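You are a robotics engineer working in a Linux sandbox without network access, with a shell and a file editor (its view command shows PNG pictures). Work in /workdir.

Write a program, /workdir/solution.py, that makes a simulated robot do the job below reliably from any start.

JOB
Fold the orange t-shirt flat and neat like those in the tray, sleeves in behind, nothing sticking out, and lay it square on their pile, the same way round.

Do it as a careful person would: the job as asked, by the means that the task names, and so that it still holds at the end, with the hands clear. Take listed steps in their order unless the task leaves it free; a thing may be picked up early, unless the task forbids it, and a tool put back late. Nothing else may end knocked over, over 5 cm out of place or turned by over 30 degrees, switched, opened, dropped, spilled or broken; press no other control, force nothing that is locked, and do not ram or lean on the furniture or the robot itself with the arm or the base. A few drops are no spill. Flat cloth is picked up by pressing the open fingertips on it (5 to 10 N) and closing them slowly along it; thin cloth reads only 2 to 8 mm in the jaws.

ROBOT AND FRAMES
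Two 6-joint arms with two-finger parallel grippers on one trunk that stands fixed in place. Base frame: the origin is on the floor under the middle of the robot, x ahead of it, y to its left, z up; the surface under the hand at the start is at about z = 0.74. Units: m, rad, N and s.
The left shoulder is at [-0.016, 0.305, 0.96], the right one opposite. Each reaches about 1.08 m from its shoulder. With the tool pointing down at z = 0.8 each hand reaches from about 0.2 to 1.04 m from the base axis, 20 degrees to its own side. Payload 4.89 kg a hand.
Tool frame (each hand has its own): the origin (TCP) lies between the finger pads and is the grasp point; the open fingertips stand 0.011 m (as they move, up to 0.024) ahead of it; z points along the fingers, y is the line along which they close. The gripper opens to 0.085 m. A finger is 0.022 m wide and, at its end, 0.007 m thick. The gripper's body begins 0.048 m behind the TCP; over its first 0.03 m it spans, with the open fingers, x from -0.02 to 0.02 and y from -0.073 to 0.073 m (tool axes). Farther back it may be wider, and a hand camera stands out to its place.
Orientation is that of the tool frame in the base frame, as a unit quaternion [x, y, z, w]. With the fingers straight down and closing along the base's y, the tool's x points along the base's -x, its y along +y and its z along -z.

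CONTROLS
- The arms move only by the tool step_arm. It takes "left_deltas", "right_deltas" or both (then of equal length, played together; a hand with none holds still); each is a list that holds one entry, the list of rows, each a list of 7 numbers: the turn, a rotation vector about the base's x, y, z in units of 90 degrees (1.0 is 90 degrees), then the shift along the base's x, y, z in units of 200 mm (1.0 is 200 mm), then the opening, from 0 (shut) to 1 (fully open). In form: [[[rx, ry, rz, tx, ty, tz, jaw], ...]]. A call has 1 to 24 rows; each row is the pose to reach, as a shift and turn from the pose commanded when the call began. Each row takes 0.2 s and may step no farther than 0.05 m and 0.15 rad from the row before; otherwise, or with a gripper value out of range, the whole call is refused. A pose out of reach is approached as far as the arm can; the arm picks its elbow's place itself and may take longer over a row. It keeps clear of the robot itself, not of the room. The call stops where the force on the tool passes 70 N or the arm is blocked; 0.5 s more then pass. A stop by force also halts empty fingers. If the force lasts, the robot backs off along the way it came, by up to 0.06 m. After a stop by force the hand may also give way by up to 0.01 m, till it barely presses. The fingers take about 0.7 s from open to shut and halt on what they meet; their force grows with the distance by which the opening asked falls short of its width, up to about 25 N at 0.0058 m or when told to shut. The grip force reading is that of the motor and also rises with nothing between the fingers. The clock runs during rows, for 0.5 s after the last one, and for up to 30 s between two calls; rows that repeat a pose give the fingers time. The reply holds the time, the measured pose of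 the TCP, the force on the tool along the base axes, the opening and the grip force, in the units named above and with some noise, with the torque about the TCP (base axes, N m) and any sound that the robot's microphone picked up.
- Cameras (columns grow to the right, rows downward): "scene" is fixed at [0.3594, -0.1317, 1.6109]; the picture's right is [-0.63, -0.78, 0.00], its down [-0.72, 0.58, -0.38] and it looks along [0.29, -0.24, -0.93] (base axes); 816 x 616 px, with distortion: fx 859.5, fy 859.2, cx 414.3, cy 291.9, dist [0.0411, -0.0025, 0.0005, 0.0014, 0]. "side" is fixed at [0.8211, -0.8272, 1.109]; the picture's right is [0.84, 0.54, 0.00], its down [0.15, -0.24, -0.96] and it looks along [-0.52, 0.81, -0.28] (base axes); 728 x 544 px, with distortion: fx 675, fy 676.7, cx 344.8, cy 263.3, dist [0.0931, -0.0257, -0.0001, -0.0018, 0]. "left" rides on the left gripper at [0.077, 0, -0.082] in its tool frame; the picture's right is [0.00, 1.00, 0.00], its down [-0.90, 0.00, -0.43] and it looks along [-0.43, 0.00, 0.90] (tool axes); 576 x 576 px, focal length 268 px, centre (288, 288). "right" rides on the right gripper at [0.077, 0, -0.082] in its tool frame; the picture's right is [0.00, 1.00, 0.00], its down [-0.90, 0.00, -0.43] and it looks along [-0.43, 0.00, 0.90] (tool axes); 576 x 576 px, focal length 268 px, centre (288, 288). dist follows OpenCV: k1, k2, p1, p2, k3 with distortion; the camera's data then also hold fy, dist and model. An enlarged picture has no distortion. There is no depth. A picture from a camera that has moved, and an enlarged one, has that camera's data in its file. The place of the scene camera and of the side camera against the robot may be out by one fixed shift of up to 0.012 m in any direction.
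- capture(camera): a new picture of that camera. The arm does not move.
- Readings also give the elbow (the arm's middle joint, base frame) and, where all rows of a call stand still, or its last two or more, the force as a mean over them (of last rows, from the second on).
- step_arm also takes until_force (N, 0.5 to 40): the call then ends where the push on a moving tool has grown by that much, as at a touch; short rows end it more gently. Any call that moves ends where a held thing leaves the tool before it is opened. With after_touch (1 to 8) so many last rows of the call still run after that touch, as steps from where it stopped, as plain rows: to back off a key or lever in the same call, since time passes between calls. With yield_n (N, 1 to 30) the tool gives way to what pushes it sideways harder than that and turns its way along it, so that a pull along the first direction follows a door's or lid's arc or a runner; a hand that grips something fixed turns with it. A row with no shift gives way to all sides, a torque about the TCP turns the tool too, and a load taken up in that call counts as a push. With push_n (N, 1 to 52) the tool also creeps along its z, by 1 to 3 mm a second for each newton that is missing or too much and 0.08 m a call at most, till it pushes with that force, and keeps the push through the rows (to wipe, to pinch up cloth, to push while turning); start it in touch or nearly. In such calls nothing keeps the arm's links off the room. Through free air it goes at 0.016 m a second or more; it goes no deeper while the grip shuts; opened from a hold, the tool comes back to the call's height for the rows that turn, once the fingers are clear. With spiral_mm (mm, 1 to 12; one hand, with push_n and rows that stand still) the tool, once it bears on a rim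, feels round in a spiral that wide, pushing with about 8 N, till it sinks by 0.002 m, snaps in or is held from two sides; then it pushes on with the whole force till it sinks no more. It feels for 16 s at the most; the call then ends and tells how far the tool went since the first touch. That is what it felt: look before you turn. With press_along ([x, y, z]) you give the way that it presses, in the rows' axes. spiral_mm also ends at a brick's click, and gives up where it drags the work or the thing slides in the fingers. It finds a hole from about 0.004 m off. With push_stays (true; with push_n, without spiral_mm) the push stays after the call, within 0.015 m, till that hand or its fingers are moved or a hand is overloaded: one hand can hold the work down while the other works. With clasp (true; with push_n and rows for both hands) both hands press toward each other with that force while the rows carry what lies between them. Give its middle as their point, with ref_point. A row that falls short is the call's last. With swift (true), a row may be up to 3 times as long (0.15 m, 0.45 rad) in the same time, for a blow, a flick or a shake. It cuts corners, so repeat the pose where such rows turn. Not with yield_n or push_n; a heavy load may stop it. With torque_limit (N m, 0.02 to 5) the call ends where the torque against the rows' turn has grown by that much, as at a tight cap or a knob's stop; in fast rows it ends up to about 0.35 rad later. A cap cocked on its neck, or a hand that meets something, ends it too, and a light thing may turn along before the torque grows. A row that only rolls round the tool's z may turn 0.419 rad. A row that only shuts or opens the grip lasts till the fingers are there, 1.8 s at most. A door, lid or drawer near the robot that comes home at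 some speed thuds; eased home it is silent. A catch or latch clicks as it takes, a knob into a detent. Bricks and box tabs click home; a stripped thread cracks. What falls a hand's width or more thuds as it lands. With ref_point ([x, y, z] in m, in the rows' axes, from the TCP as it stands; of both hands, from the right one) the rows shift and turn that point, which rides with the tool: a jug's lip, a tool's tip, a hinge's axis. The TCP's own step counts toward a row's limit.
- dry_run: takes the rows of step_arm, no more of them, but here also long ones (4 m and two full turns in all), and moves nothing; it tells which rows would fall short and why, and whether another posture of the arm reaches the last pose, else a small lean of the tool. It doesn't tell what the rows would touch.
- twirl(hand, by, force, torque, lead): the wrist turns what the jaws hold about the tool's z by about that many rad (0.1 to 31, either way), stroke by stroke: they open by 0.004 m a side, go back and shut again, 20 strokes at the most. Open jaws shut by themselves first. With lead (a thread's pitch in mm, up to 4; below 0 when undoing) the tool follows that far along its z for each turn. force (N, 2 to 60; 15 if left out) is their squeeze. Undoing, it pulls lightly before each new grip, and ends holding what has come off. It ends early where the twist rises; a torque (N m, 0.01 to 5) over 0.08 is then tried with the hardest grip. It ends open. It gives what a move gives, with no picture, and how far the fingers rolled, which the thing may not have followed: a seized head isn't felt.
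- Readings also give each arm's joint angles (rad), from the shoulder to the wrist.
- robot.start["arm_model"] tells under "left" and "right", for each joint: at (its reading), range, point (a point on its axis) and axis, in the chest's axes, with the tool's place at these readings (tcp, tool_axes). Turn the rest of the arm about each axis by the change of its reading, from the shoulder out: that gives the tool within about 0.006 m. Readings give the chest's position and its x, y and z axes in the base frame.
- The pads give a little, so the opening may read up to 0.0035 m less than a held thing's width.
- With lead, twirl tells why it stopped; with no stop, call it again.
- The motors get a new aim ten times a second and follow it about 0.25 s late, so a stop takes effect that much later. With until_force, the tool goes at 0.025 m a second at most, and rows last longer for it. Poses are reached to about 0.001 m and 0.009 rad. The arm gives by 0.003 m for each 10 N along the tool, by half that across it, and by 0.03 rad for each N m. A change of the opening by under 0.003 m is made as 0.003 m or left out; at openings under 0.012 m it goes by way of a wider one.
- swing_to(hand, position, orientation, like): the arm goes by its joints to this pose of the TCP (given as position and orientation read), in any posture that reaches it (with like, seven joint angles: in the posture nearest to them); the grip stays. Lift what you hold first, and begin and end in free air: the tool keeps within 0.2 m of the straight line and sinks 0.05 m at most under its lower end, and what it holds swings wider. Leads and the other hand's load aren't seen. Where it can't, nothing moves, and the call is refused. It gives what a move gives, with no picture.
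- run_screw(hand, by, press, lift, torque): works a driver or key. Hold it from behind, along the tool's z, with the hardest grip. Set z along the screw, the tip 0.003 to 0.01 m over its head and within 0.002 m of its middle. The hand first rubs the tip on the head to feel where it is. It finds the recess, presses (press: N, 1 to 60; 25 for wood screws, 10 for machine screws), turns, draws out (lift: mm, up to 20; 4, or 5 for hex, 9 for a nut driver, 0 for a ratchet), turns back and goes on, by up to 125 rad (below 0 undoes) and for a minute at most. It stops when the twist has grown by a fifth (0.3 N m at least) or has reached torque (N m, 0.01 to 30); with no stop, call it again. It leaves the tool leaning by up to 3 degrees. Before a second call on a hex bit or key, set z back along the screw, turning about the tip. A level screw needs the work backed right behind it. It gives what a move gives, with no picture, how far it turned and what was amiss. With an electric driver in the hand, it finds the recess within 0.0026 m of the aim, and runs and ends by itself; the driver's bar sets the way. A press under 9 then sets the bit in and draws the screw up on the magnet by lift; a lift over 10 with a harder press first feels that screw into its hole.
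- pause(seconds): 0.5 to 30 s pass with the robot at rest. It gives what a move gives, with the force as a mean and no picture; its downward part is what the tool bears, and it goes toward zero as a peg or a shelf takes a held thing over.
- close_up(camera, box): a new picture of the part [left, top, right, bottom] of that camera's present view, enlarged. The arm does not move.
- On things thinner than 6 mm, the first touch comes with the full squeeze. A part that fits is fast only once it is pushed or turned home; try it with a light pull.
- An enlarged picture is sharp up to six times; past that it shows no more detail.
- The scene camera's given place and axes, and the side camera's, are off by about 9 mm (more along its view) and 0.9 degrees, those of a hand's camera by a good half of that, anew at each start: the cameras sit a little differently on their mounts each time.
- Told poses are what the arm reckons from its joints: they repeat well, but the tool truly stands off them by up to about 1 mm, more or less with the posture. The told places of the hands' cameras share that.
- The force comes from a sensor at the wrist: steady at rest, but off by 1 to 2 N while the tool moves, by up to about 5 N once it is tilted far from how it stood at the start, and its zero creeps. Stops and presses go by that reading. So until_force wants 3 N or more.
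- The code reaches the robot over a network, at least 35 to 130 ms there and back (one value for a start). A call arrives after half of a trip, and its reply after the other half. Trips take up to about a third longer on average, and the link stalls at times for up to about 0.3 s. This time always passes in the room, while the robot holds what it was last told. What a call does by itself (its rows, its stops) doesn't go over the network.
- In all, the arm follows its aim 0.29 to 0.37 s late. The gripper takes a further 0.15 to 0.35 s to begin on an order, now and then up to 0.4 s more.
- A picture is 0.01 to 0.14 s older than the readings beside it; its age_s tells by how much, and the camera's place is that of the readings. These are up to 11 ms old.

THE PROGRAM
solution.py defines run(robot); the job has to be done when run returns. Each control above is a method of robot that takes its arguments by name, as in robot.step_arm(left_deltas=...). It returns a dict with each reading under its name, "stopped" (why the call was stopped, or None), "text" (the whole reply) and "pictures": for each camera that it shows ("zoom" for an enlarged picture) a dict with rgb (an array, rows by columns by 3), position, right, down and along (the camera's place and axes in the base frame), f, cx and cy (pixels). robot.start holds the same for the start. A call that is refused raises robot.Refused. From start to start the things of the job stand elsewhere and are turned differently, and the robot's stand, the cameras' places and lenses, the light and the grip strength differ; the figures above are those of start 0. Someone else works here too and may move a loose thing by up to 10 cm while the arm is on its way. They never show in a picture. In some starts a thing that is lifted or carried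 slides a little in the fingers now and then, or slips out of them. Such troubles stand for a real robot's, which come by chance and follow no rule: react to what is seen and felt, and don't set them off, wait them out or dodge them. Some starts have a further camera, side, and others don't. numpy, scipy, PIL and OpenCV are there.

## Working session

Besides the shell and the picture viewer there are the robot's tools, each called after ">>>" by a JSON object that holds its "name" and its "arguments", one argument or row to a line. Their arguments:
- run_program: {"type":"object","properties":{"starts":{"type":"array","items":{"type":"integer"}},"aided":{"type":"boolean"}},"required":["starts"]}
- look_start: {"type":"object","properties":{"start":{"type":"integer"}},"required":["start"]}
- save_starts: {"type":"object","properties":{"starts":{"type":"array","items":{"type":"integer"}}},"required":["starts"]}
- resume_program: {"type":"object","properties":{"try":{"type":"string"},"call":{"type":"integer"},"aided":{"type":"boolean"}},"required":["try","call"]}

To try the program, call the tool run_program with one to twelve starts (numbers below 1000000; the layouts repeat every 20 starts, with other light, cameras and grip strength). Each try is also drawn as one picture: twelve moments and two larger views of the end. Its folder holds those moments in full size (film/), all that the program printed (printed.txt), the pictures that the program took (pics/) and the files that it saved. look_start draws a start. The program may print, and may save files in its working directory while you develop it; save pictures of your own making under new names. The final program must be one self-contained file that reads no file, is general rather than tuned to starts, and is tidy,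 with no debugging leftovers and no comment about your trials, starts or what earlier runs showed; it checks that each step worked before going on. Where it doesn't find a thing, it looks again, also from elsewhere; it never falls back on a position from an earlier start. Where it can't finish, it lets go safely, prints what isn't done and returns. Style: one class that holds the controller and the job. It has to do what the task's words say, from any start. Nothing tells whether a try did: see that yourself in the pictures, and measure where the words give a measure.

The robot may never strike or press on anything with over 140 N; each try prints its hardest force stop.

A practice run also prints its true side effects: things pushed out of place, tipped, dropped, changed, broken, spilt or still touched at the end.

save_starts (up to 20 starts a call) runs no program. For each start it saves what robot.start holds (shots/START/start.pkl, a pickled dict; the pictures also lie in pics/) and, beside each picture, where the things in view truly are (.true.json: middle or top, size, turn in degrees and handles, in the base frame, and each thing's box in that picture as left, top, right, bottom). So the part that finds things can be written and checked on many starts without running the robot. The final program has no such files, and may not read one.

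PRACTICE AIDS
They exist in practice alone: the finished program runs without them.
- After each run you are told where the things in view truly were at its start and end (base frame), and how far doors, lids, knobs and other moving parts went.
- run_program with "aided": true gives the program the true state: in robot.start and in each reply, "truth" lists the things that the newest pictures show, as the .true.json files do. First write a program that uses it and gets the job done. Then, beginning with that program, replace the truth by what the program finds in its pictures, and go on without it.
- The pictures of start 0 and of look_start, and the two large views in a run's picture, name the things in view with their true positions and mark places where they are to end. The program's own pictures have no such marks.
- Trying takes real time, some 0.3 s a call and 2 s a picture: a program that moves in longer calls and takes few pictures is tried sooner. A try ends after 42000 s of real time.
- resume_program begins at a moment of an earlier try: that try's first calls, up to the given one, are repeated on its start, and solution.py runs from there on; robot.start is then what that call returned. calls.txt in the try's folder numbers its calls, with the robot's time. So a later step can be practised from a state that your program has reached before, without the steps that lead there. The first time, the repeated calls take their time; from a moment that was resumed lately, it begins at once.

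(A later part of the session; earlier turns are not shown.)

```bash
cd /workdir; for s in 12 1 2 15 4 5 6 31 8 9 34 11; do echo "== $s: $(tail -n 30 runs/009_start$s/log.txt | grep '^\[' | tail -1 | cut -c1-15) $(grep -E 'STAGE by|did |TROUBLE|JUDGE|REFUSED|CALFAIL' runs/009_start$s/log.txt | sed -E 's/^\[[^]]*\] //; s/JUDGE frame \[[^]]*\] spread (.....) sleeves (....) up (.).*/(\1 \2 \3)/; s/STAGE by_edge.*//; s/STAGE by_//; s/did //; s/TROUBLE (.{0,50}).*/!\1!/' | tr '\n' ' ')"; done
```

```text
== 12: [ 425.9  3366]  (0.185 0.00 0) tips (0.475 0.00 0) corner (0.655 0.00 0) corner (0.546 0.00 0) tips (0.526 0.00 0) corner (0.846 0.00 1)  hem (0.879 0.25 0)  hem (0.862 0.08 0)  hem (0.841 0.28 0)  hem !the shirt could not be spread! (0.861 0.18 0) 
== 1: [ 250.2  2155]  (0.187 0.00 0) tips (0.466 0.00 0) corner (0.932 0.60 1)  !the left hand holds no cloth! (0.943 0.62 1)  !the left hand holds no cloth! (0.943 0.53 1)  !the left hand holds no cloth! (0.945 0.42 1)  !the left hand holds no cloth! 
== 2: [ 304.1  2646]  (0.186 0.00 0) tips (0.651 0.00 0) corner (0.802 0.22 0)  hem (0.785 0.00 0)  hem (0.786 0.00 0)  hem (0.794 0.00 0)  hem (0.960 0.16 0) 
== 15: [ 350.0  2876]  (0.192 0.00 0) tips (0.670 0.00 0) corner (0.826 0.51 0)  shoulders (0.868 0.07 0)  !a move was stopped: stopped in row 5 (left hand): ! (0.844 0.03 0)  hem (0.806 0.02 0)  hem (0.771 0.01 0)  shoulders (0.850 0.00 0) 
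== 4: [ 563.0  4045]  (0.176 0.00 0) tips (0.387 0.00 1) corner (0.625 0.00 1) corner (0.402 0.00 0) tips (0.577 0.00 1) corner (0.444 0.00 0) corner (0.483 0.00 1) tips (0.580 0.00 0) corner (0.698 0.00 1) corner !the shirt could not be spread! (0.767 0.20 0)  hem (0.955 0.12 0)  shoulders (0.862 0.00 0)  !a move was stopped: stopped in row 4 (left hand): ! (0.859 0.00 0)  !a move was stopped: stopped in row 11 (right hand)! 
== 5: [ 395.5  2981]  (0.188 0.00 0) tips (0.447 0.00 1) corner (0.823 0.02 0)  hem (0.923 0.00 0)  hem (0.945 0.27 0)  !a move was stopped: stopped in row 14 (right hand)! (0.763 0.00 0)  !the right hand holds no cloth! (0.715 0.00 0)  hem (0.767 0.00 0)  hem (0.840 0.01 0)  hem (0.920 0.20 0) 
== 6: [ 265.1  2347]  (0.182 0.00 0) tips (0.521 0.00 0) corner (0.719 0.00 1)  hem (0.743 0.00 0)  !the left hand holds no cloth! (0.743 0.00 0)  !the left hand holds no cloth! (0.745 0.00 0)  !the left hand holds no cloth! (0.739 0.00 0)  !the left hand holds no cloth! 
== 31: [ 624.2  4020]  (0.190 0.00 0) tips (0.559 0.00 0) corner (0.825 0.06 0)  hem (0.787 0.01 0)  hem (0.787 0.17 0)  hem (0.772 0.00 0)  hem (0.798 0.00 0)  hem (0.785 0.09 0)  hem (0.794 0.04 0)  hem !the shirt could not be spread! (0.833 0.08 0)  hem (0.789 0.02 0)  hem (0.779 0.07 0)  hem (0.790 0.06 0)  hem (0.807 0.02 0)  hem (0.809 0.00 0)  hem (0.827 0.01 0)  hem (0.853 0.00 0) 
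== 8: [ 277.3  2626]  (0.186 0.00 0) tips (0.505 0.00 1) corner (0.711 0.02 0)  hem (0.870 0.00 0)  hem (0.936 0.36 0)  shoulders (0.983 0.03 0) 
== 9: [ 307.5  2420]  (0.190 0.00 0) tips (0.374 0.00 0) corner (0.896 0.11 1)  shoulders (0.864 0.12 0)  hem (0.964 0.14 0)  !a move was stopped: stopped in row 5 (left hand): ! (0.964 0.15 0)  !the left hand holds no cloth! (0.973 0.15 0)  !the left hand holds no cloth! (0.973 0.13 0)  !the left hand holds no cloth! 
== 34: [ 526.0  4069]  (0.184 0.00 0) tips (0.489 0.00 1) corner (0.654 0.01 0) corner (0.855 0.29 1)  hem (0.671 0.00 0) tips (0.421 0.00 0) corner (0.597 0.00 0) corner (0.325 0.00 0) tips (0.602 0.01 1) corner !the shirt could not be spread! (0.835 0.01 0)  hem (0.911 0.02 0)  shoulders (0.898 0.27 0) 
== 11: [ 317.1  2640]  (0.183 0.00 0) tips (0.693 0.00 0) corner (0.854 0.28 1)  hem (0.845 0.15 0)  !the left hand holds no cloth! (0.838 0.13 0)  !the left hand holds no cloth! (0.839 0.21 0)  hem (0.869 0.11 0)  hem (0.884 0.09 0) 
```

```bash
cd /workdir && for s in 12 1 2 15 4 5 6 31 8 9 34 11; do grep -E "CAL " runs/009_start$s/log.txt | sed -E 's/res \[.*\] //' | cut -c16-200; grep -m1 PILE runs/009_start$s/log.txt | cut -c16-200; done; grep -h -B3 -A1 -E "70 N|force on the tool passed|blocked" runs/009_start{31,5,9}/log.txt | cut -c1-260 | head -40
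```

```text
CAL [-0.11  0.32 -0.78] [ 3.500e+00  4.000e-01 -3.000e-01  5.104e+02 -7.607e+02  7.820e+02] n 8 table 0.7397
PILE [ 0.527 -0.775] -15.4 [0.225 0.202] ([0.532, -0.772, 0.776], -103.0)
CAL [-0.4   0.37 -0.54] [-3.500e+00 -7.000e-01 -4.000e-01  4.090e+02 -6.839e+02  7.869e+02] n 8 table 0.7398
PILE [ 0.429 -0.687] 13.0 [0.224 0.201] ([0.432, -0.684, 0.776], -75.0)
CAL [-0.33  0.37 -0.44] [-5.000e-01  4.300e+00  1.500e+00  4.568e+02 -7.645e+02  7.843e+02] n 8 table 0.7400
PILE [ 0.478 -0.768] 12.3 [0.225 0.201] ([0.481, -0.764, 0.776], -75.0)
CAL [-0.1  -0.03 -0.17] [-1.500e+00 -4.000e-01 -4.000e-01  5.111e+02 -8.111e+02  7.886e+02] n 7 table 0.7398
PILE [ 0.53  -0.822] -4.5 [0.224 0.201] ([0.534, -0.818, 0.776], -92.0)
CAL [-0.12 -0.01 -0.23] [   5.4   -5.4   -2.1  544.5 -692.5  769.4] n 6 table 0.7401
PILE [ 0.564 -0.7  ] 3.7 [0.224 0.2  ] ([0.568, -0.695, 0.776], -84.0)
CAL [ 0.15  0.13 -0.15] [  -4.1    5.6    1.7  432.8 -850.8  784.6] n 8 table 0.7401
PILE [ 0.454 -0.859] 1.6 [0.224 0.202] ([0.455, -0.855, 0.776], -86.0)
CAL [-0.03  0.11 -0.49] [-1.800e+00  1.200e+00  1.000e-01  4.012e+02 -8.345e+02  7.852e+02] n 7 table 0.7396
PILE [ 0.422 -0.839] 12.5 [0.223 0.201] ([0.424, -0.835, 0.776], -76.0)
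CAL [ 0.3  -0.16  0.17] [ 8.000e-01  4.000e+00  2.400e+00  5.369e+02 -7.729e+02  8.009e+02] n 8 table 0.7402
PILE [ 0.557 -0.78 ] 7.6 [0.221 0.199] ([0.559, -0.775, 0.776], -80.0)
CAL [-0.24  0.8  -0.24] [-6.400e+00  2.000e-01 -3.000e-01  4.852e+02 -7.159e+02  7.797e+02] n 8 table 0.7398
PILE [ 0.505 -0.727] -5.6 [0.224 0.202] ([0.507, -0.724, 0.776], -93.0)
CAL [ 0.06 -0.11  0.24] [ 2.600e+00  0.000e+00 -3.000e-01  5.053e+02 -7.761e+02  7.852e+02] n 8 table 0.7398
PILE [ 0.526 -0.782] 4.1 [0.225 0.202] ([0.529, -0.78, 0.776], -83.0)
CAL [-0.   -0.09 -0.2 ] [   1.4   -3.7   -1.8  499.6 -670.3  779.9] n 8 table 0.7401
PILE [ 0.52  -0.676] 5.1 [0.225 0.201] ([0.521, -0.673, 0.776], -82.0)
CAL [-0.09  0.14 -0.53] [   3.4   -2.4   -0.9  536.1 -772.3  783.9] n 8 table 0.7400
PILE [ 0.557 -0.778] 7.2 [0.224 0.201] ([0.559, -0.775, 0.776], -80.0)
[ 618.9  4016]   #396 right_d,swift rows 6 dt 2.0  | r [0.324, -0.222, 0.901] w0.0467 F[-0.3, 0.5, 0.1]
[ 618.9  4017] PIC 158 hover corners [[0.47, -0.476, 0.747], [0.49, -0.205, 0.776], [0.701, -0.206, 0.754], [0.773, -0.359, 0.748]] neck [0.758, -0.253, 0.75] open 0.44 top 0.788
[ 620.7  4018]   #398 right_d rows 5 dt 1.8  | r [0.324, -0.222, 0.764] w0.0467 F[0.3, 0.9, -0.2]
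[ 623.1  4020]   #399 right_d,push_n,press_a rows 9 dt 2.4 stopped in row 9 (right hand): the force on the tool passed its limit at 144 N (the readin | r [0.325, -0.222, 0.764] w0.0000 F[-1.2, 0.1, 0.2]
[ 624.2  4020]   #400 right_d,push_n,press_a rows 2 dt 1.1  | r [0.325, -0.222, 0.764] w0.0000 F[-4.4, 2.4, 8.7]
--
[ 237.2  2260]   #155 left_de,right_d,until_f rows 2 dt 1.6  | l [0.485, 0.057, 1.204] w0.0032 F[-0.1, -0.6, -0.4] | r [0.485, -0.277, 1.204] w0.0032 F[0.5, 0.8, -0.3]
[ 237.2  2260] span 0.327
[ 237.2  2263] PIC 62 hang corners [[0.472, -0.298, 0.787], [0.488, 0.032, 0.783], [0.465, 0.116, 1.166], [0.502, -0.279, 1.12]] neck [0.53, -0.129, 1.118] open 0.18 top 1.198
[ 240.6  2304]   #157 left_de,right_d rows 23 dt 3.4 stopped in row 14 (right hand): the force on the tool passed its limit at 131 N (the readi | l [0.857, 0.054, 0.848] w0.0032 F[-1.0, -1.2, 0.1] | r [0.853, -0.275, 0.849] w0.0032 F[-1.0, -0.1, 4.7]
[ 240.6  2304] TROUBLE a move was stopped: stopped in row 14 (right hand): the force on the tool passed its limit at 131 N (the readings are from after the stop); the commanded pose is now the measured one
[ 243.1  2333]   #158 left_de,swift rows 7 dt 2.5  | l [0.477, 0.42, 1.164] w0.0851 F[0.3, -0.1, -0.6]
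--
[ 219.8  2156]   #148 left_de,right_d,swift rows 8 dt 3.8  | l [0.748, -0.165, 0.904] w0.0473 F[0.6, 0.0, -0.1] | r [0.787, -0.463, 0.904] w0.0467 F[0.0, 0.7, -0.1]
[ 219.8  2157] PIC 60 hover corners [[0.385, -0.556, 0.747], [0.326, -0.237, 0.754], [0.626, -0.19, 0.76], [0.769, -0.549, 0.754]] neck [0.809, -0.304, 0.742] open 0.87 top 0.773
[ 219.8  2158] PIC 61 hover corners [[0.385, -0.556, 0.747], [0.326, -0.237, 0.754], [0.626, -0.19, 0.76], [0.769, -0.549, 0.754]] neck [0.809, -0.304, 0.742] open 0.87 top 0.773
[ 221.6  2161]   #151 left_de,right_d rows 5 dt 1.8 stopped in row 5 (left hand): the force on the tool passed its limit at 90 N (the readings | l [0.749, -0.166, 0.835] w0.0483 F[0.3, 0.1, 0.0] | r [0.787, -0.462, 0.8] w0.0467 F[0.0, 1.0, 0.8]
[ 221.6  2161] TROUBLE a move was stopped: stopped in row 5 (left hand): the force on the tool passed its limit at 90 N (the readings are from after the stop); the commanded pose is now the measured one
[ 224.7  2163]   #152 left_de,swift rows 7 dt 3.1  | l [0.482, 0.418, 1.166] w0.0848 F[0.0, -0.4, 0.4]
```

```bash
cd /workdir; ls; wc -l src/*; ls tries 2>/dev/null | tail -30
```

```text
dev
pics
runs
shots
solution.py
src
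start0
view
  122 src/a_head.py
  181 src/b_motion.py
  199 src/c_vision.py
  212 src/d_spread.py
  160 src/e_fold.py
   94 src/z_dev.py
  968 total
```

```bash
cd /workdir; cat src/a_head.py src/b_motion.py
```

```text
"""Spread a crumpled t-shirt, fold it, and lay it on the pile in the tray.

The right hand's camera does the looking.  Its pictures are warped onto a map of the table, on
which the shirt's outline is measured.  The shirt is opened by hanging it from its tips and laying
it out again until it lies flat and face down.  Its sides are then folded in, its collar is brought
down to the hem, and the packet is laid on the pile.
"""
import itertools

import cv2
import numpy as np
from scipy.optimize import least_squares, minimize
from scipy.spatial.transform import Rotation

HANDS = ("left", "right")
INWARD = {"left": -1.0, "right": 1.0}
DOWN = Rotation.from_quat([0, 1, 0, 0])

# The arms (m).
UPPER_ARM, FOREARM, STRETCHED = 0.425, 0.392, 0.80
SIDE_STEP, WRIST, HAND = 0.134, 0.100, 0.266     # sideways offset, wrist link, wrist to fingertip
FINGERTIP = 0.024                                # shut fingertips ahead of the TCP
TOO_NEAR = 0.33                                  # least distance of a hand from its arm's base axis
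TWIST = 2.85                                     # how far a hand may turn against its arm (rad)

# The map: rows run from far to near, columns from left to right.
CELL, FAR, LEFT, MAP_SIZE = 0.002, 1.35, 0.40, (850, 630)

# Half of the flat shirt, as (along from the hem, across from the middle).
LENGTH, HALF_WIDTH = 0.47, 0.175
SHOULDER = (0.425, HALF_WIDTH)
CUFF = (0.355, 0.28)
BODY = [(0, HALF_WIDTH), SHOULDER, (LENGTH, 0.06), (LENGTH - 0.012, 0.03)]
SLEEVE = [(0.29, HALF_WIDTH), (0.265, 0.235), CUFF, SHOULDER]
SLEEVE_SWEEP = [(0.22, HALF_WIDTH), (0.22, 0.24), (0.33, 0.30), (0.44, 0.30), (0.52, 0.22), (0.50, 0.15)]


def heading(angle):
    return np.stack([np.cos(angle), np.sin(angle)], -1)


def bearing(vector):
    return np.arctan2(vector[..., 1], vector[..., 0])


def wrap(angle, period=2 * np.pi):
    return (angle + period / 2) % period - period / 2


def length_of(vector):
    return np.linalg.norm(vector, axis=-1)


def placed(frame, points):
    """Points given as (along, across) in a frame (x, y, angle), as points on the table."""
    points = np.asarray(points, float)
    return frame[:2] + points[..., :1] * heading(frame[2]) + points[..., 1:] * heading(frame[2] + np.pi / 2)


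def within(frame, points):
    """The reverse of placed."""
    return (np.asarray(points) - frame[:2]) @ np.stack([heading(frame[2]), heading(frame[2] + np.pi / 2)], -1)


def mirrored(half):
    return np.array(list(half) + [(u, -v) for u, v in reversed(half)])


def cells(points):
    """Map coordinates (column, row) of points on the table."""
    return (np.array([LEFT, FAR]) - np.asarray(points)[..., ::-1]) / CELL


def points_of(mask):
    return np.column_stack([FAR - rows * CELL, LEFT - columns * CELL])


def drawn(*polygons):
    mask = np.zeros(MAP_SIZE[::-1], np.uint8)
    for polygon in polygons:
        cv2.fillPoly(mask, [np.round(cells(polygon) * 8).astype(np.int32)], 1, shift=3)
    return mask > 0


def sampled(layer, points):
    index = np.clip(np.round(cells(points)).astype(int), 0, np.array(MAP_SIZE) - 1)
    return layer[index[..., 1], index[..., 0]]


def morphed(mask, operation, radius):
    size = 2 * max(1, round(radius / CELL)) + 1
    disc = cv2.getStructuringElement(cv2.MORPH_ELLIPSE, (size, size))
    return cv2.morphologyEx(mask.astype(np.uint8), operation, disc) > 0


def largest(mask):
    """The largest patch of a mask, with its holes filled."""
    outlines, _ = cv2.findContours(mask.astype(np.uint8), cv2.RETR_EXTERNAL, cv2.CHAIN_APPROX_SIMPLE)
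    patch = np.zeros(mask.shape, np.uint8)
    if outlines:
        cv2.drawContours(patch, [max(outlines, key=cv2.contourArea)], -1, 1, cv2.FILLED)
    return patch > 0


def hull(mask):
    filled = np.zeros(mask.shape, np.uint8)
    if mask.any():
        cv2.fillConvexPoly(filled, cv2.convexHull(cv2.findNonZero(mask.astype(np.uint8))), 1)
    return filled > 0


def depth_in(mask):
    """Each cell's distance from the rim of a mask, negative outside."""
    inside, outside = (cv2.distanceTransform(m.astype(np.uint8), cv2.DIST_L2, 5) for m in (mask, ~mask))
    return np.clip((inside - outside) * CELL, -1, 1)


def area(mask):
    return np.count_nonzero(mask) * CELL ** 2


class ShirtFolder:
    """A step that goes wrong raises RuntimeError; the job then goes on from a new look."""

    def __init__(self, robot):
        self.robot = robot
        self.reading = start = robot.start
        self.table = 0.74
        self.shoulder = {hand: np.add(start["chest position"], start["arm_model"][hand]["point"][0]) for hand in HANDS}
        self.sent = {hand: self.measured(hand) for hand in HANDS}
        self.at = {hand: dict(xy=position[:2], h=position[2] - FINGERTIP - self.table, jaw=1.0, lean=np.zeros(2),
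                              yaw=(turn * DOWN.inv()).as_euler("zyx")[0])
                   for hand, (position, turn) in self.sent.items()}
        self.middle = (self.at["left"]["xy"] + self.at["right"]["xy"]) / 2 + (0.15, -0.1)
        self.mount = np.zeros(6)     # correction of the right camera's turn and place
        self.tint = None             # the table's colour
        self.top = self.edge = self.room = self.tray = None
        self.pile_top = 0.04

    # ------------------------------------------------------------------ the arms

    def measured(self, hand):
        return np.array(self.reading[hand + "_position"]), Rotation.from_quat(self.reading[hand + "_orientation"])

    def reach(self, hand, xy, h):
        """The arm's bearing, and the outward tilt that the hand needs (below 0: has to spare)."""
        away = np.asarray(xy) - self.shoulder[hand][:2]
        distance = np.maximum(length_of(away), SIDE_STEP + 0.01)
        out, up = np.sqrt(distance ** 2 - SIDE_STEP ** 2), self.table + h - self.shoulder[hand][2]
        span, hand_span = np.hypot(out, up), np.hypot(WRIST, HAND)
        cosine = (span ** 2 + hand_span ** 2 - STRETCHED ** 2) / (2 * span * hand_span)
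        tilt = np.arctan2(out, -up) - np.arccos(np.clip(cosine, -1, 1)) - np.arctan2(WRIST, HAND)
        return bearing(away) - INWARD[hand] * np.arcsin(SIDE_STEP / distance), tilt

    def strain(self, hand, xy, h):
        """By how many metres a place is too far from an arm or too near it (below 0: within reach)."""
        distance = length_of(np.asarray(xy) - self.shoulder[hand][:2])
        span = np.hypot(distance, self.table + h - self.shoulder[hand][2])
        return np.maximum(span - 1.06, TOO_NEAR - distance)

    def tool_pose(self, hand, spot):
        """The TCP's pose for a spot: fingertips at xy and h over the table, the wrist leaning along lean."""
        pan, tilt = self.reach(hand, spot["xy"], spot["h"])
        outward = spot["lean"] @ heading(pan)
        least = min(0.0, (0.31 - length_of(spot["xy"] - self.shoulder[hand][:2])) / HAND)
        lean = spot["lean"] + heading(pan) * (min(max(outward, least), -tilt - 0.2 * length_of(spot["lean"])) - outward)
        yaw = np.clip(spot["yaw"], pan - TWIST, pan + TWIST)
        turn = Rotation.from_rotvec([-lean[1], lean[0], 0]) * Rotation.from_euler("z", yaw) * DOWN
        return np.append(spot["xy"], self.table + spot["h"]) - turn.apply([0, 0, FINGERTIP]), turn

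    def balls(self, hand, spot):
        """The arm at a spot as a chain of balls: rows of x, y, z and radius."""
        position, turn = self.tool_pose(hand, spot)
        along = turn.apply([0, 0, 1])
        tip, wrist = position + FINGERTIP * along, position - (HAND - FINGERTIP) * along
        out = np.append(heading(self.reach(hand, wrist[:2], 0)[0]), 0)
        side = np.cross([0, 0, 1], out)
        link = np.cross(side, along)
        knee = wrist + WRIST * link / np.linalg.norm(link)
        offset = INWARD[hand] * SIDE_STEP * side
        arm = knee - offset - self.shoulder[hand]
        span = min(np.linalg.norm(arm), UPPER_ARM + FOREARM)
        rise = np.arctan2(arm[2], arm @ out) + np.arccos(
            np.clip((span ** 2 + UPPER_ARM ** 2 - FOREARM ** 2) / (2 * span * UPPER_ARM), -1, 1))
        elbow = self.shoulder[hand] + UPPER_ARM * (np.cos(rise) * out + [0, 0, np.sin(rise)])
        camera = position + turn.apply([0.08, 0, -0.09])
        links = [(self.shoulder[hand] + offset, elbow + offset, 0.065), (elbow, knee - offset, 0.055),
                 (knee - offset, knee, 0.05), (knee, wrist, 0.05), (wrist, tip - 0.07 * along, 0.055),
                 (tip, position, 0.03), (camera, camera, 0.035)]
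        return np.vstack([np.column_stack([np.linspace(a, b, 7), np.full(7, radius)]) for a, b, radius in links])

    def clearance(self, spots):
        left, right = (self.balls(hand, spots[hand]) for hand in HANDS)
        return np.min(length_of(left[:, None, :3] - right[:, :3]) - left[:, None, 3] - right[:, 3])

    def play(self, rows, **options):
        """Send rows of (position, turn, jaw) for one hand or both."""
        for first in range(0, len(next(iter(rows.values()))), 24):
            part = {hand: poses[first:first + 24] for hand, poses in rows.items()}
            deltas = {hand + "_deltas": [[[*((turn * self.sent[hand][1].inv()).as_rotvec() / (np.pi / 2)).tolist(),
                                           *((position - self.sent[hand][0]) / 0.2).tolist(), float(jaw)]
                                          for position, turn, jaw in poses]] for hand, poses in part.items()}
            self.reading = self.robot.step_arm(**deltas, **options)
            for hand, poses in part.items():
                position, turn, self.at[hand]["jaw"] = poses[-1]
                miss = np.linalg.norm(position - self.measured(hand)[0])
                off_course = self.reading["stopped"] or "push_n" in options or miss > 0.008
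                self.sent[hand] = self.measured(hand) if off_course or not options else (position, turn)
                if off_course:
                    tip = self.sent[hand][0] + self.sent[hand][1].apply([0, 0, FINGERTIP])
                    self.at[hand].update(xy=tip[:2], h=tip[2] - self.table)
            if self.reading["stopped"]:
                break
        return self.reading["stopped"]

    def move(self, paths, **options):
        """Follow waypoints.  Each names what changes, and may give a speed and a least number of rows."""
        rows = {hand: [] for hand in paths}
        pose = {hand: self.sent[hand] for hand in paths}
        for waypoints in zip(*paths.values()):
            speed, least = waypoints[0].get("speed", 0.5), waypoints[0].get("rows", 1)
            step, twist = 0.2 * speed, np.clip(0.7 * speed, 0.135, 0.4)
            if step > 0.049:
                options["swift"] = True
            else:
                twist = 0.135
            lines = {}
            for hand, waypoint in zip(paths, waypoints):
                old = self.at[hand]
                self.at[hand] = new = {key: np.asarray(waypoint.get(key, old[key]), float) for key in old}
                spots = [{key: old[key] + s * (new[key] - old[key]) for key in old} for s in np.linspace(0, 1, 17)]
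                lines[hand] = [(*pose[hand], old["jaw"])] + [(*self.tool_pose(hand, s), s["jaw"]) for s in spots[1:]]
                pose[hand] = lines[hand][-1][:2]
            effort = np.max([[max(np.linalg.norm(b[0] - a[0]) / step, (b[1] * a[1].inv()).magnitude() / twist, 1e-3)
                              for a, b in zip(line, line[1:])] for line in lines.values()], axis=0)
            effort = np.append(0, np.cumsum(effort))
            count = max(least, int(np.ceil(effort[-1])))
            for s in np.interp(np.arange(1, count + 1) / count * effort[-1], effort, np.arange(17)):
                i = min(int(s), 15)
                for hand, line in lines.items():
                    (p, r, j), (q, t, k) = line[i:i + 2]
                    rows[hand].append((p + (s - i) * (q - p), (t * r.inv()) ** (s - i) * r, np.clip(j + (s - i) * (k - j), 0, 1)))
        stopped = self.play(rows, **options)
        if stopped and "until_force" not in options:
            raise RuntimeError("a move was stopped: " + stopped)
        return stopped

    def grip(self, hand, xy, closing, turn_to=0.0):
        """The spot for a pinch that closes along an angle, in a posture that can then turn on by turn_to."""
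        pan, tilt = self.reach(hand, xy, 0.0)
        yaw = pan if tilt > 0.04 else closing - np.pi / 2
        yaw = pan + wrap(yaw - pan + turn_to / 2, np.pi) - turn_to / 2
        return dict(xy=np.asarray(xy), h=0.0, yaw=yaw, jaw=0.55, lean=np.zeros(2))

    def pinch(self, spots, slide=(0.0, 0.0)):
        """Press the open fingertips on the cloth, close them, and check that they hold it."""
        self.move({hand: [dict(h=max(self.at[hand]["h"], 0.14)), dict(spot, h=0.14)] for hand, spot in spots.items()})
        self.hovering(spots)
        self.move({hand: [dict(h=spot["h"] + 0.04, speed=0.24), dict(h=spot["h"] + self.low_edge(hand, spot), speed=0.12)]
                   for hand, spot in spots.items()})
        shares = [0, 0, 0, 0.2, 0.4, 0.6, 0.8, 1, 1]
        for _ in range(3):
            rows = {hand: [(self.sent[hand][0] + np.append(np.multiply(slide, share) + 0.0012 * (i % 2) * heading(spot["yaw"]), 0),
                            self.sent[hand][1], spot["jaw"] * (1 - share) if len(shares) > 2 else 0.0)
                           for i, share in enumerate(shares)] for hand, spot in spots.items()}
            if not self.play(rows, push_n=7, press_along=[0, 0, -1]):
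                break
            shares = [0, 0]
        self.check_hold(spots)

    def hovering(self, spots):
        pass

    def low_edge(self, hand, spot):
        """The height at which the edges of leaning fingertips are just clear of the cloth."""
        return 0.003 + 0.011 * np.hypot(*self.tool_pose(hand, spot)[1].apply([0, 0, 1])[:2])

    def check_hold(self, hands):
        for hand in hands:
            if self.reading[hand + "_width"] < 0.001:
                raise RuntimeError("the %s hand holds no cloth" % hand)

    def release(self, hands, rise=0.12):
        """Waypoints that open the hands where they stand and lift them off the cloth."""
        return {hand: [dict(jaw=0.5, h=hands[hand] + 0.004, rows=3, speed=0.2), dict(h=hands[hand] + 0.008, rows=2, speed=0.2),
                       dict(h=hands[hand] + rise, speed=0.24)] for hand in hands}

    def park(self):
        """Take the left hand out of the right one's way."""
        self.move({"left": [dict(h=max(self.at["left"]["h"], 0.2)),
                            dict(xy=self.shoulder["left"][:2] + (0.42, 0.0), h=0.4, yaw=-0.3, jaw=1, lean=(0, 0), speed=0.7)]})

    def feel_table(self, xy):
        self.move({"right": [dict(xy=xy, h=0.15, yaw=0, jaw=0, lean=(0, 0)), dict(h=0.03, speed=0.24)]})
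        if not self.move({"right": [dict(h=-0.03, speed=0.02)]}, until_force=4):
            raise RuntimeError("the table was not felt")
        rise = self.at["right"]["h"]
        self.table += rise
        for hand in HANDS:
            self.at[hand]["h"] = self.at[hand]["h"] - rise
        self.move({"right": [dict(h=0.15, speed=0.24)]})
```

```bash
cd /workdir; cat src/c_vision.py
```

```text
    # ------------------------------------------------------------------ seeing

    def photo(self, hand, xy, height=0.55, yaw=0.0):
        """A picture in which the point xy lies in the middle of what the fingers leave free."""
        spot = dict(xy=np.asarray(xy), h=height, yaw=yaw, jaw=1.0, lean=np.zeros(2))
        for _ in range(12):
            position, turn = self.tool_pose(hand, spot)
            eye, ray = position + turn.apply([0.077, 0, -0.082]), turn.apply([-0.12, 0, 1])
            spot["xy"] = spot["xy"] + 0.35 * (xy - (eye + ray * (self.table - eye[2]) / ray[2])[:2])
        away = spot["xy"] - self.shoulder[hand][:2]
        spot["xy"] = spot["xy"] + heading(bearing(away)) * max(0.0, TOO_NEAR - length_of(away))
        self.move({hand: [dict(h=max(self.at[hand]["h"], 0.14)), dict(spot, speed=0.7), dict(rows=1)]})
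        return self.snap(hand)

    def snap(self, hand):
        return dict(self.robot.capture(camera=hand)["pictures"][hand], hand=hand)

    @staticmethod
    def camera(picture, mount):
        axes = np.column_stack([picture["right"], picture["down"], picture["along"]])
        return picture["position"] + axes @ mount[3:], axes @ Rotation.from_rotvec(mount[:3]).as_matrix()

    def flatten(self, picture, h=0.003):
        """A picture warped onto the map at height h: what is seen, brightness, and two colour ratios."""
        eye, axes = self.camera(picture, self.mount * (picture["hand"] == "right"))
        lens = [[picture["f"], 0, picture["cx"] - 0.5], [0, picture["f"], picture["cy"] - 0.5], [0, 0, 1]]
        warp = lens @ axes.T @ [[0, -CELL, FAR - eye[0]], [-CELL, 0, LEFT - eye[1]], [0, 0, self.table + h - eye[2]]]
        free = np.zeros(picture["rgb"].shape[:2], np.float32)
        free[2:320, 2:-2] = free[320:470, 205:-205] = 1
        layers = np.dstack([cv2.GaussianBlur(picture["rgb"].astype(np.float32), (0, 0), 0.6), free])
        flat = cv2.warpPerspective(layers, warp, MAP_SIZE, flags=cv2.INTER_LINEAR | cv2.WARP_INVERSE_MAP)
        red, green, blue = np.moveaxis(np.log(flat[..., :3] + 4), -1, 0)
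        seen, tint = flat[..., 3] > 0.99, np.zeros(2) if self.tint is None else self.tint
        return dict(seen=seen, light=green, warm=(red - green - tint[0]) * seen, yellow=(green - blue - tint[1]) * seen)

    def learn_tint(self, picture):
        """Take the commonest colour under the camera for the table's."""
        self.tint = None
        view = self.flatten(picture)
        near = view["seen"] & drawn(self.middle + 0.25 * heading(np.arange(0, 6.2, 0.5)))
        colours = np.column_stack([view["warm"][near], view["yellow"][near]])
        tint = np.median(colours, axis=0)
        for radius in (0.15, 0.08, 0.05):
            tint = np.median(colours[length_of(colours - tint) < radius], axis=0)
        self.tint = tint

    @staticmethod
    def orange(view):
        """Cloth, told strictly from the wood of the tray."""
        return view["warm"] + 0.5 * view["yellow"] > 0.62

    def survey(self):
        """Map the table's edge, the tray, and the room that the things on the table leave."""
        bare, wood, cloth = (np.zeros(MAP_SIZE[::-1], bool) for _ in range(3))
        for shift in ((0, 0), (0, -0.35), (0.05, 0.3), (0.15, 0)):
            picture = self.photo("right", self.middle + shift)
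            if self.tint is None:
                self.learn_tint(picture)
            view = self.flatten(picture)
            plain = view["seen"] & (abs(view["warm"]) < 0.055) & (abs(view["yellow"]) < 0.09)
            bare |= morphed(morphed(plain, cv2.MORPH_CLOSE, 0.002), cv2.MORPH_OPEN, 0.008)
            wood |= morphed((view["warm"] > 0.1) & (view["yellow"] > 0.17) & ~self.orange(view), cv2.MORPH_OPEN, 0.006)
            cloth |= self.orange(view)
        if self.top is None:
            self.top = hull(largest(morphed(bare, cv2.MORPH_OPEN, 0.02)))
        top = self.top
        self.tray = hull(largest(morphed(wood & top & ~bare, cv2.MORPH_CLOSE, 0.02)))
        if area(self.tray) < 0.04:
            raise RuntimeError("the tray was not found")
        self.tray = morphed(self.tray, cv2.MORPH_DILATE, 0.008)
        things = morphed(top & ~bare & ~largest(morphed(cloth & top & ~self.tray, cv2.MORPH_DILATE, 0.008)), cv2.MORPH_OPEN, 0.025)
        self.edge, self.room = depth_in(top), depth_in(~(things | self.tray))
        return largest(cloth & top & ~self.tray)

    def cloth_in(self, view):
        """The shirt's outline in a view."""
        usable = view["seen"] & (self.edge > 0) & ~self.tray
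        return largest(morphed(usable & (view["warm"] > 0.27) & (view["yellow"] > 0.15), cv2.MORPH_CLOSE, 0.003))

    def look(self, xy, height=0.55):
        """Look at the shirt, moving on until all of it is in the picture."""
        for tried in range(4):
            view = self.flatten(self.photo("right", xy, height))
            view["cloth"] = cloth = self.cloth_in(view)
            if area(cloth) < 0.008:
                cloth = self.survey()
                if area(cloth) < 0.008:
                    raise RuntimeError("the shirt is not on the table")
            elif not np.any(morphed(cloth, cv2.MORPH_DILATE, 0.006) & ~view["seen"]):
                break
            points = points_of(cloth)
            xy, height = (points.min(0) + points.max(0)) / 2, min(0.62, height + 0.04)
        view["points"] = points_of(view["cloth"])
        return view

    @staticmethod
    def print_in(view, cloth):
        """The white print on a patch of cloth."""
        return morphed(morphed(cloth, cv2.MORPH_ERODE, 0.005) & (view["warm"] < 0.3) & (view["yellow"] < 0.25), cv2.MORPH_OPEN, 0.002)

    def pile_in(self, view):
        return largest(morphed(self.orange(view) & morphed(self.tray, cv2.MORPH_DILATE, 0.03), cv2.MORPH_OPEN, 0.004))

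    def calibrate(self):
        """Sight the pile's emblem from many poses, to find the camera's true mount and the pile's height."""
        centre = points_of(self.tray).mean(0)
        pan = self.reach("right", centre, 0)[0]
        sightings = []
        for height, yaw, shift in ((0.45, 0, (0, 0)), (0.45, 1.5, (0.1, 0.1)), (0.2, 2.6, (0, 0)), (0.2, 0.5, (0, 0)),
                                   (0.2, -1.5, (0, 0)), (0.4, -2.6, (0.08, 0)), (0.35, -1.2, (0.15, 0)), (0.35, 0.3, (0, 0.18)),
                                   (0.35, 0, (0.05, -0.15))):
            picture = self.photo("right", centre + shift, height, pan + yaw)
            view = self.flatten(picture, self.pile_top)
            emblem = largest(self.print_in(view, morphed(self.pile_in(view), cv2.MORPH_CLOSE, 0.02)))
            if area(emblem) > 0.002 and not np.any(morphed(emblem, cv2.MORPH_DILATE, 0.01) & ~view["seen"]):
                eye, axes = self.camera(picture, self.mount)
                ray = (np.append(points_of(emblem).mean(0), self.table + self.pile_top) - eye) @ axes
                sightings.append((picture, ray[:2] / ray[2]))
        if len(sightings) < 6:
            raise RuntimeError("the pile was not seen well enough")

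        def misses(guess):
            cameras = [self.camera(picture, guess[:6]) for picture, _ in sightings]
            rays = np.array([(guess[6:] - eye) @ axes for eye, axes in cameras])
            errors = rays[:, :2] / rays[:, 2:] - [ray for _, ray in sightings]
            return np.append(errors / 0.0015, guess[:6] / np.repeat([0.008, 0.005], 3))

        fit = least_squares(misses, [*self.mount, *centre, self.table + self.pile_top], loss="soft_l1", x_scale=0.01)
        if np.median(abs(fit.fun[:-6])) > 2:
            raise RuntimeError("the pile moved while it was sighted")
        self.mount, self.pile_top = fit.x[:6], fit.x[8] - self.table
        return fit

    def find_pile(self):
        """The pile as a frame at its middle that points to the collar, and its length and width."""
        centre = points_of(self.tray).mean(0)
        for _ in range(2):
            view = self.flatten(self.photo("right", centre + (0.03, 0), 0.42), self.pile_top)
            pile = hull(self.pile_in(view))
            if area(pile) < 0.03:
                raise RuntimeError("the pile was not found")
            centre = points_of(pile).mean(0)
        white = self.print_in(view, morphed(self.pile_in(view), cv2.MORPH_CLOSE, 0.02))
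        emblem = largest(white)
        lettering = white & ~emblem
        if area(lettering) < 0.0003:
            raise RuntimeError("the print on the pile was not seen")
        return self.box(self.pile_in(view), bearing(points_of(emblem).mean(0) - np.median(points_of(lettering), axis=0)))

    @staticmethod
    def box(mask, toward):
        """The box whose sides best follow a patch's outline: a frame at its middle, about along toward, and its two sizes."""
        outline = points_of(mask & ~morphed(mask, cv2.MORPH_ERODE, CELL))
        centre, size, angle = cv2.minAreaRect(outline.astype(np.float32))
        quarters = int(np.round(wrap(toward - np.radians(angle)) / (np.pi / 2)))
        guess = [*centre, toward + wrap(np.radians(angle) - toward, np.pi / 2), *(size[::-1] if quarters % 2 else size)]
        fit = least_squares(lambda box: np.max(abs(within(box, outline)) - box[3:] / 2, axis=1), guess, loss="soft_l1", f_scale=0.002)
        return fit.x[:3], fit.x[3:] + CELL

    def fit_shirt(self, view):
        """The frame (at the hem's middle, pointing to the collar) in which the pattern best covers the cloth."""
        pattern = np.array([0.4, -0.4, 0.0])
        body = drawn(placed(pattern, mirrored(BODY)))
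        sweep = drawn(*(placed(pattern, np.multiply(SLEEVE_SWEEP, (1, side))) for side in (1, -1)))
        worth = cv2.GaussianBlur(np.where(body, 1.0, np.where(sweep, 0.4, -1.0)).astype(np.float32), (0, 0), 3)
        points = view["points"][::23]

        def loss(frame):
            return -np.mean(sampled(worth, placed(pattern, within(frame, points))))

        def centred(angle):
            return np.append(points.mean(0) - 0.53 * LENGTH * heading(angle), angle)

        seeds = sorted(map(centred, np.radians(np.arange(0, 360, 10))), key=loss)[:8]
        fits = [minimize(loss, seed, method="Nelder-Mead", options=dict(
            initial_simplex=seed + np.vstack([np.zeros(3), np.diag([0.03, 0.03, 0.1])]), xatol=1e-3, fatol=1e-4)) for seed in seeds]
        return min(fits, key=lambda fit: fit.fun).x

    @staticmethod
    def true_up(frame, points):
        """A frame moved onto the straight sides and the hem of a flat shirt."""
        for _ in range(2):
            local = within(frame, points)
            bands = [local[abs(local[:, 0] - u) < 0.004] for u in np.arange(0.05, 0.23, 0.02)]
            middles = np.array([(band[:, 0].mean(), (band[:, 1].min() + band[:, 1].max()) / 2) for band in bands if len(band)])
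            hem = [local[abs(local[:, 1] - v) < 0.004, 0].min(initial=0.1) for v in np.arange(-0.12, 0.13, 0.03)]
            if len(middles) < 5:
                break
            slope, offset = np.polyfit(*middles.T, 1)
            frame = np.append(placed(frame, (np.median(hem), offset)), frame[2] + slope)
        return frame

    def tip(self, points, score, inset=0.022):
        """The pinchable point that scores highest: where to pinch it, and the way that it points."""
        score = score - 5 * np.maximum(0, 0.012 - sampled(self.edge, points)) - 5 * np.maximum(0, 0.03 - sampled(self.room, points))
        end = points[np.argmax(score)]
        way = bearing(end - points[length_of(points - end) < 0.045].mean(0))
        return end - inset * heading(way), way
```

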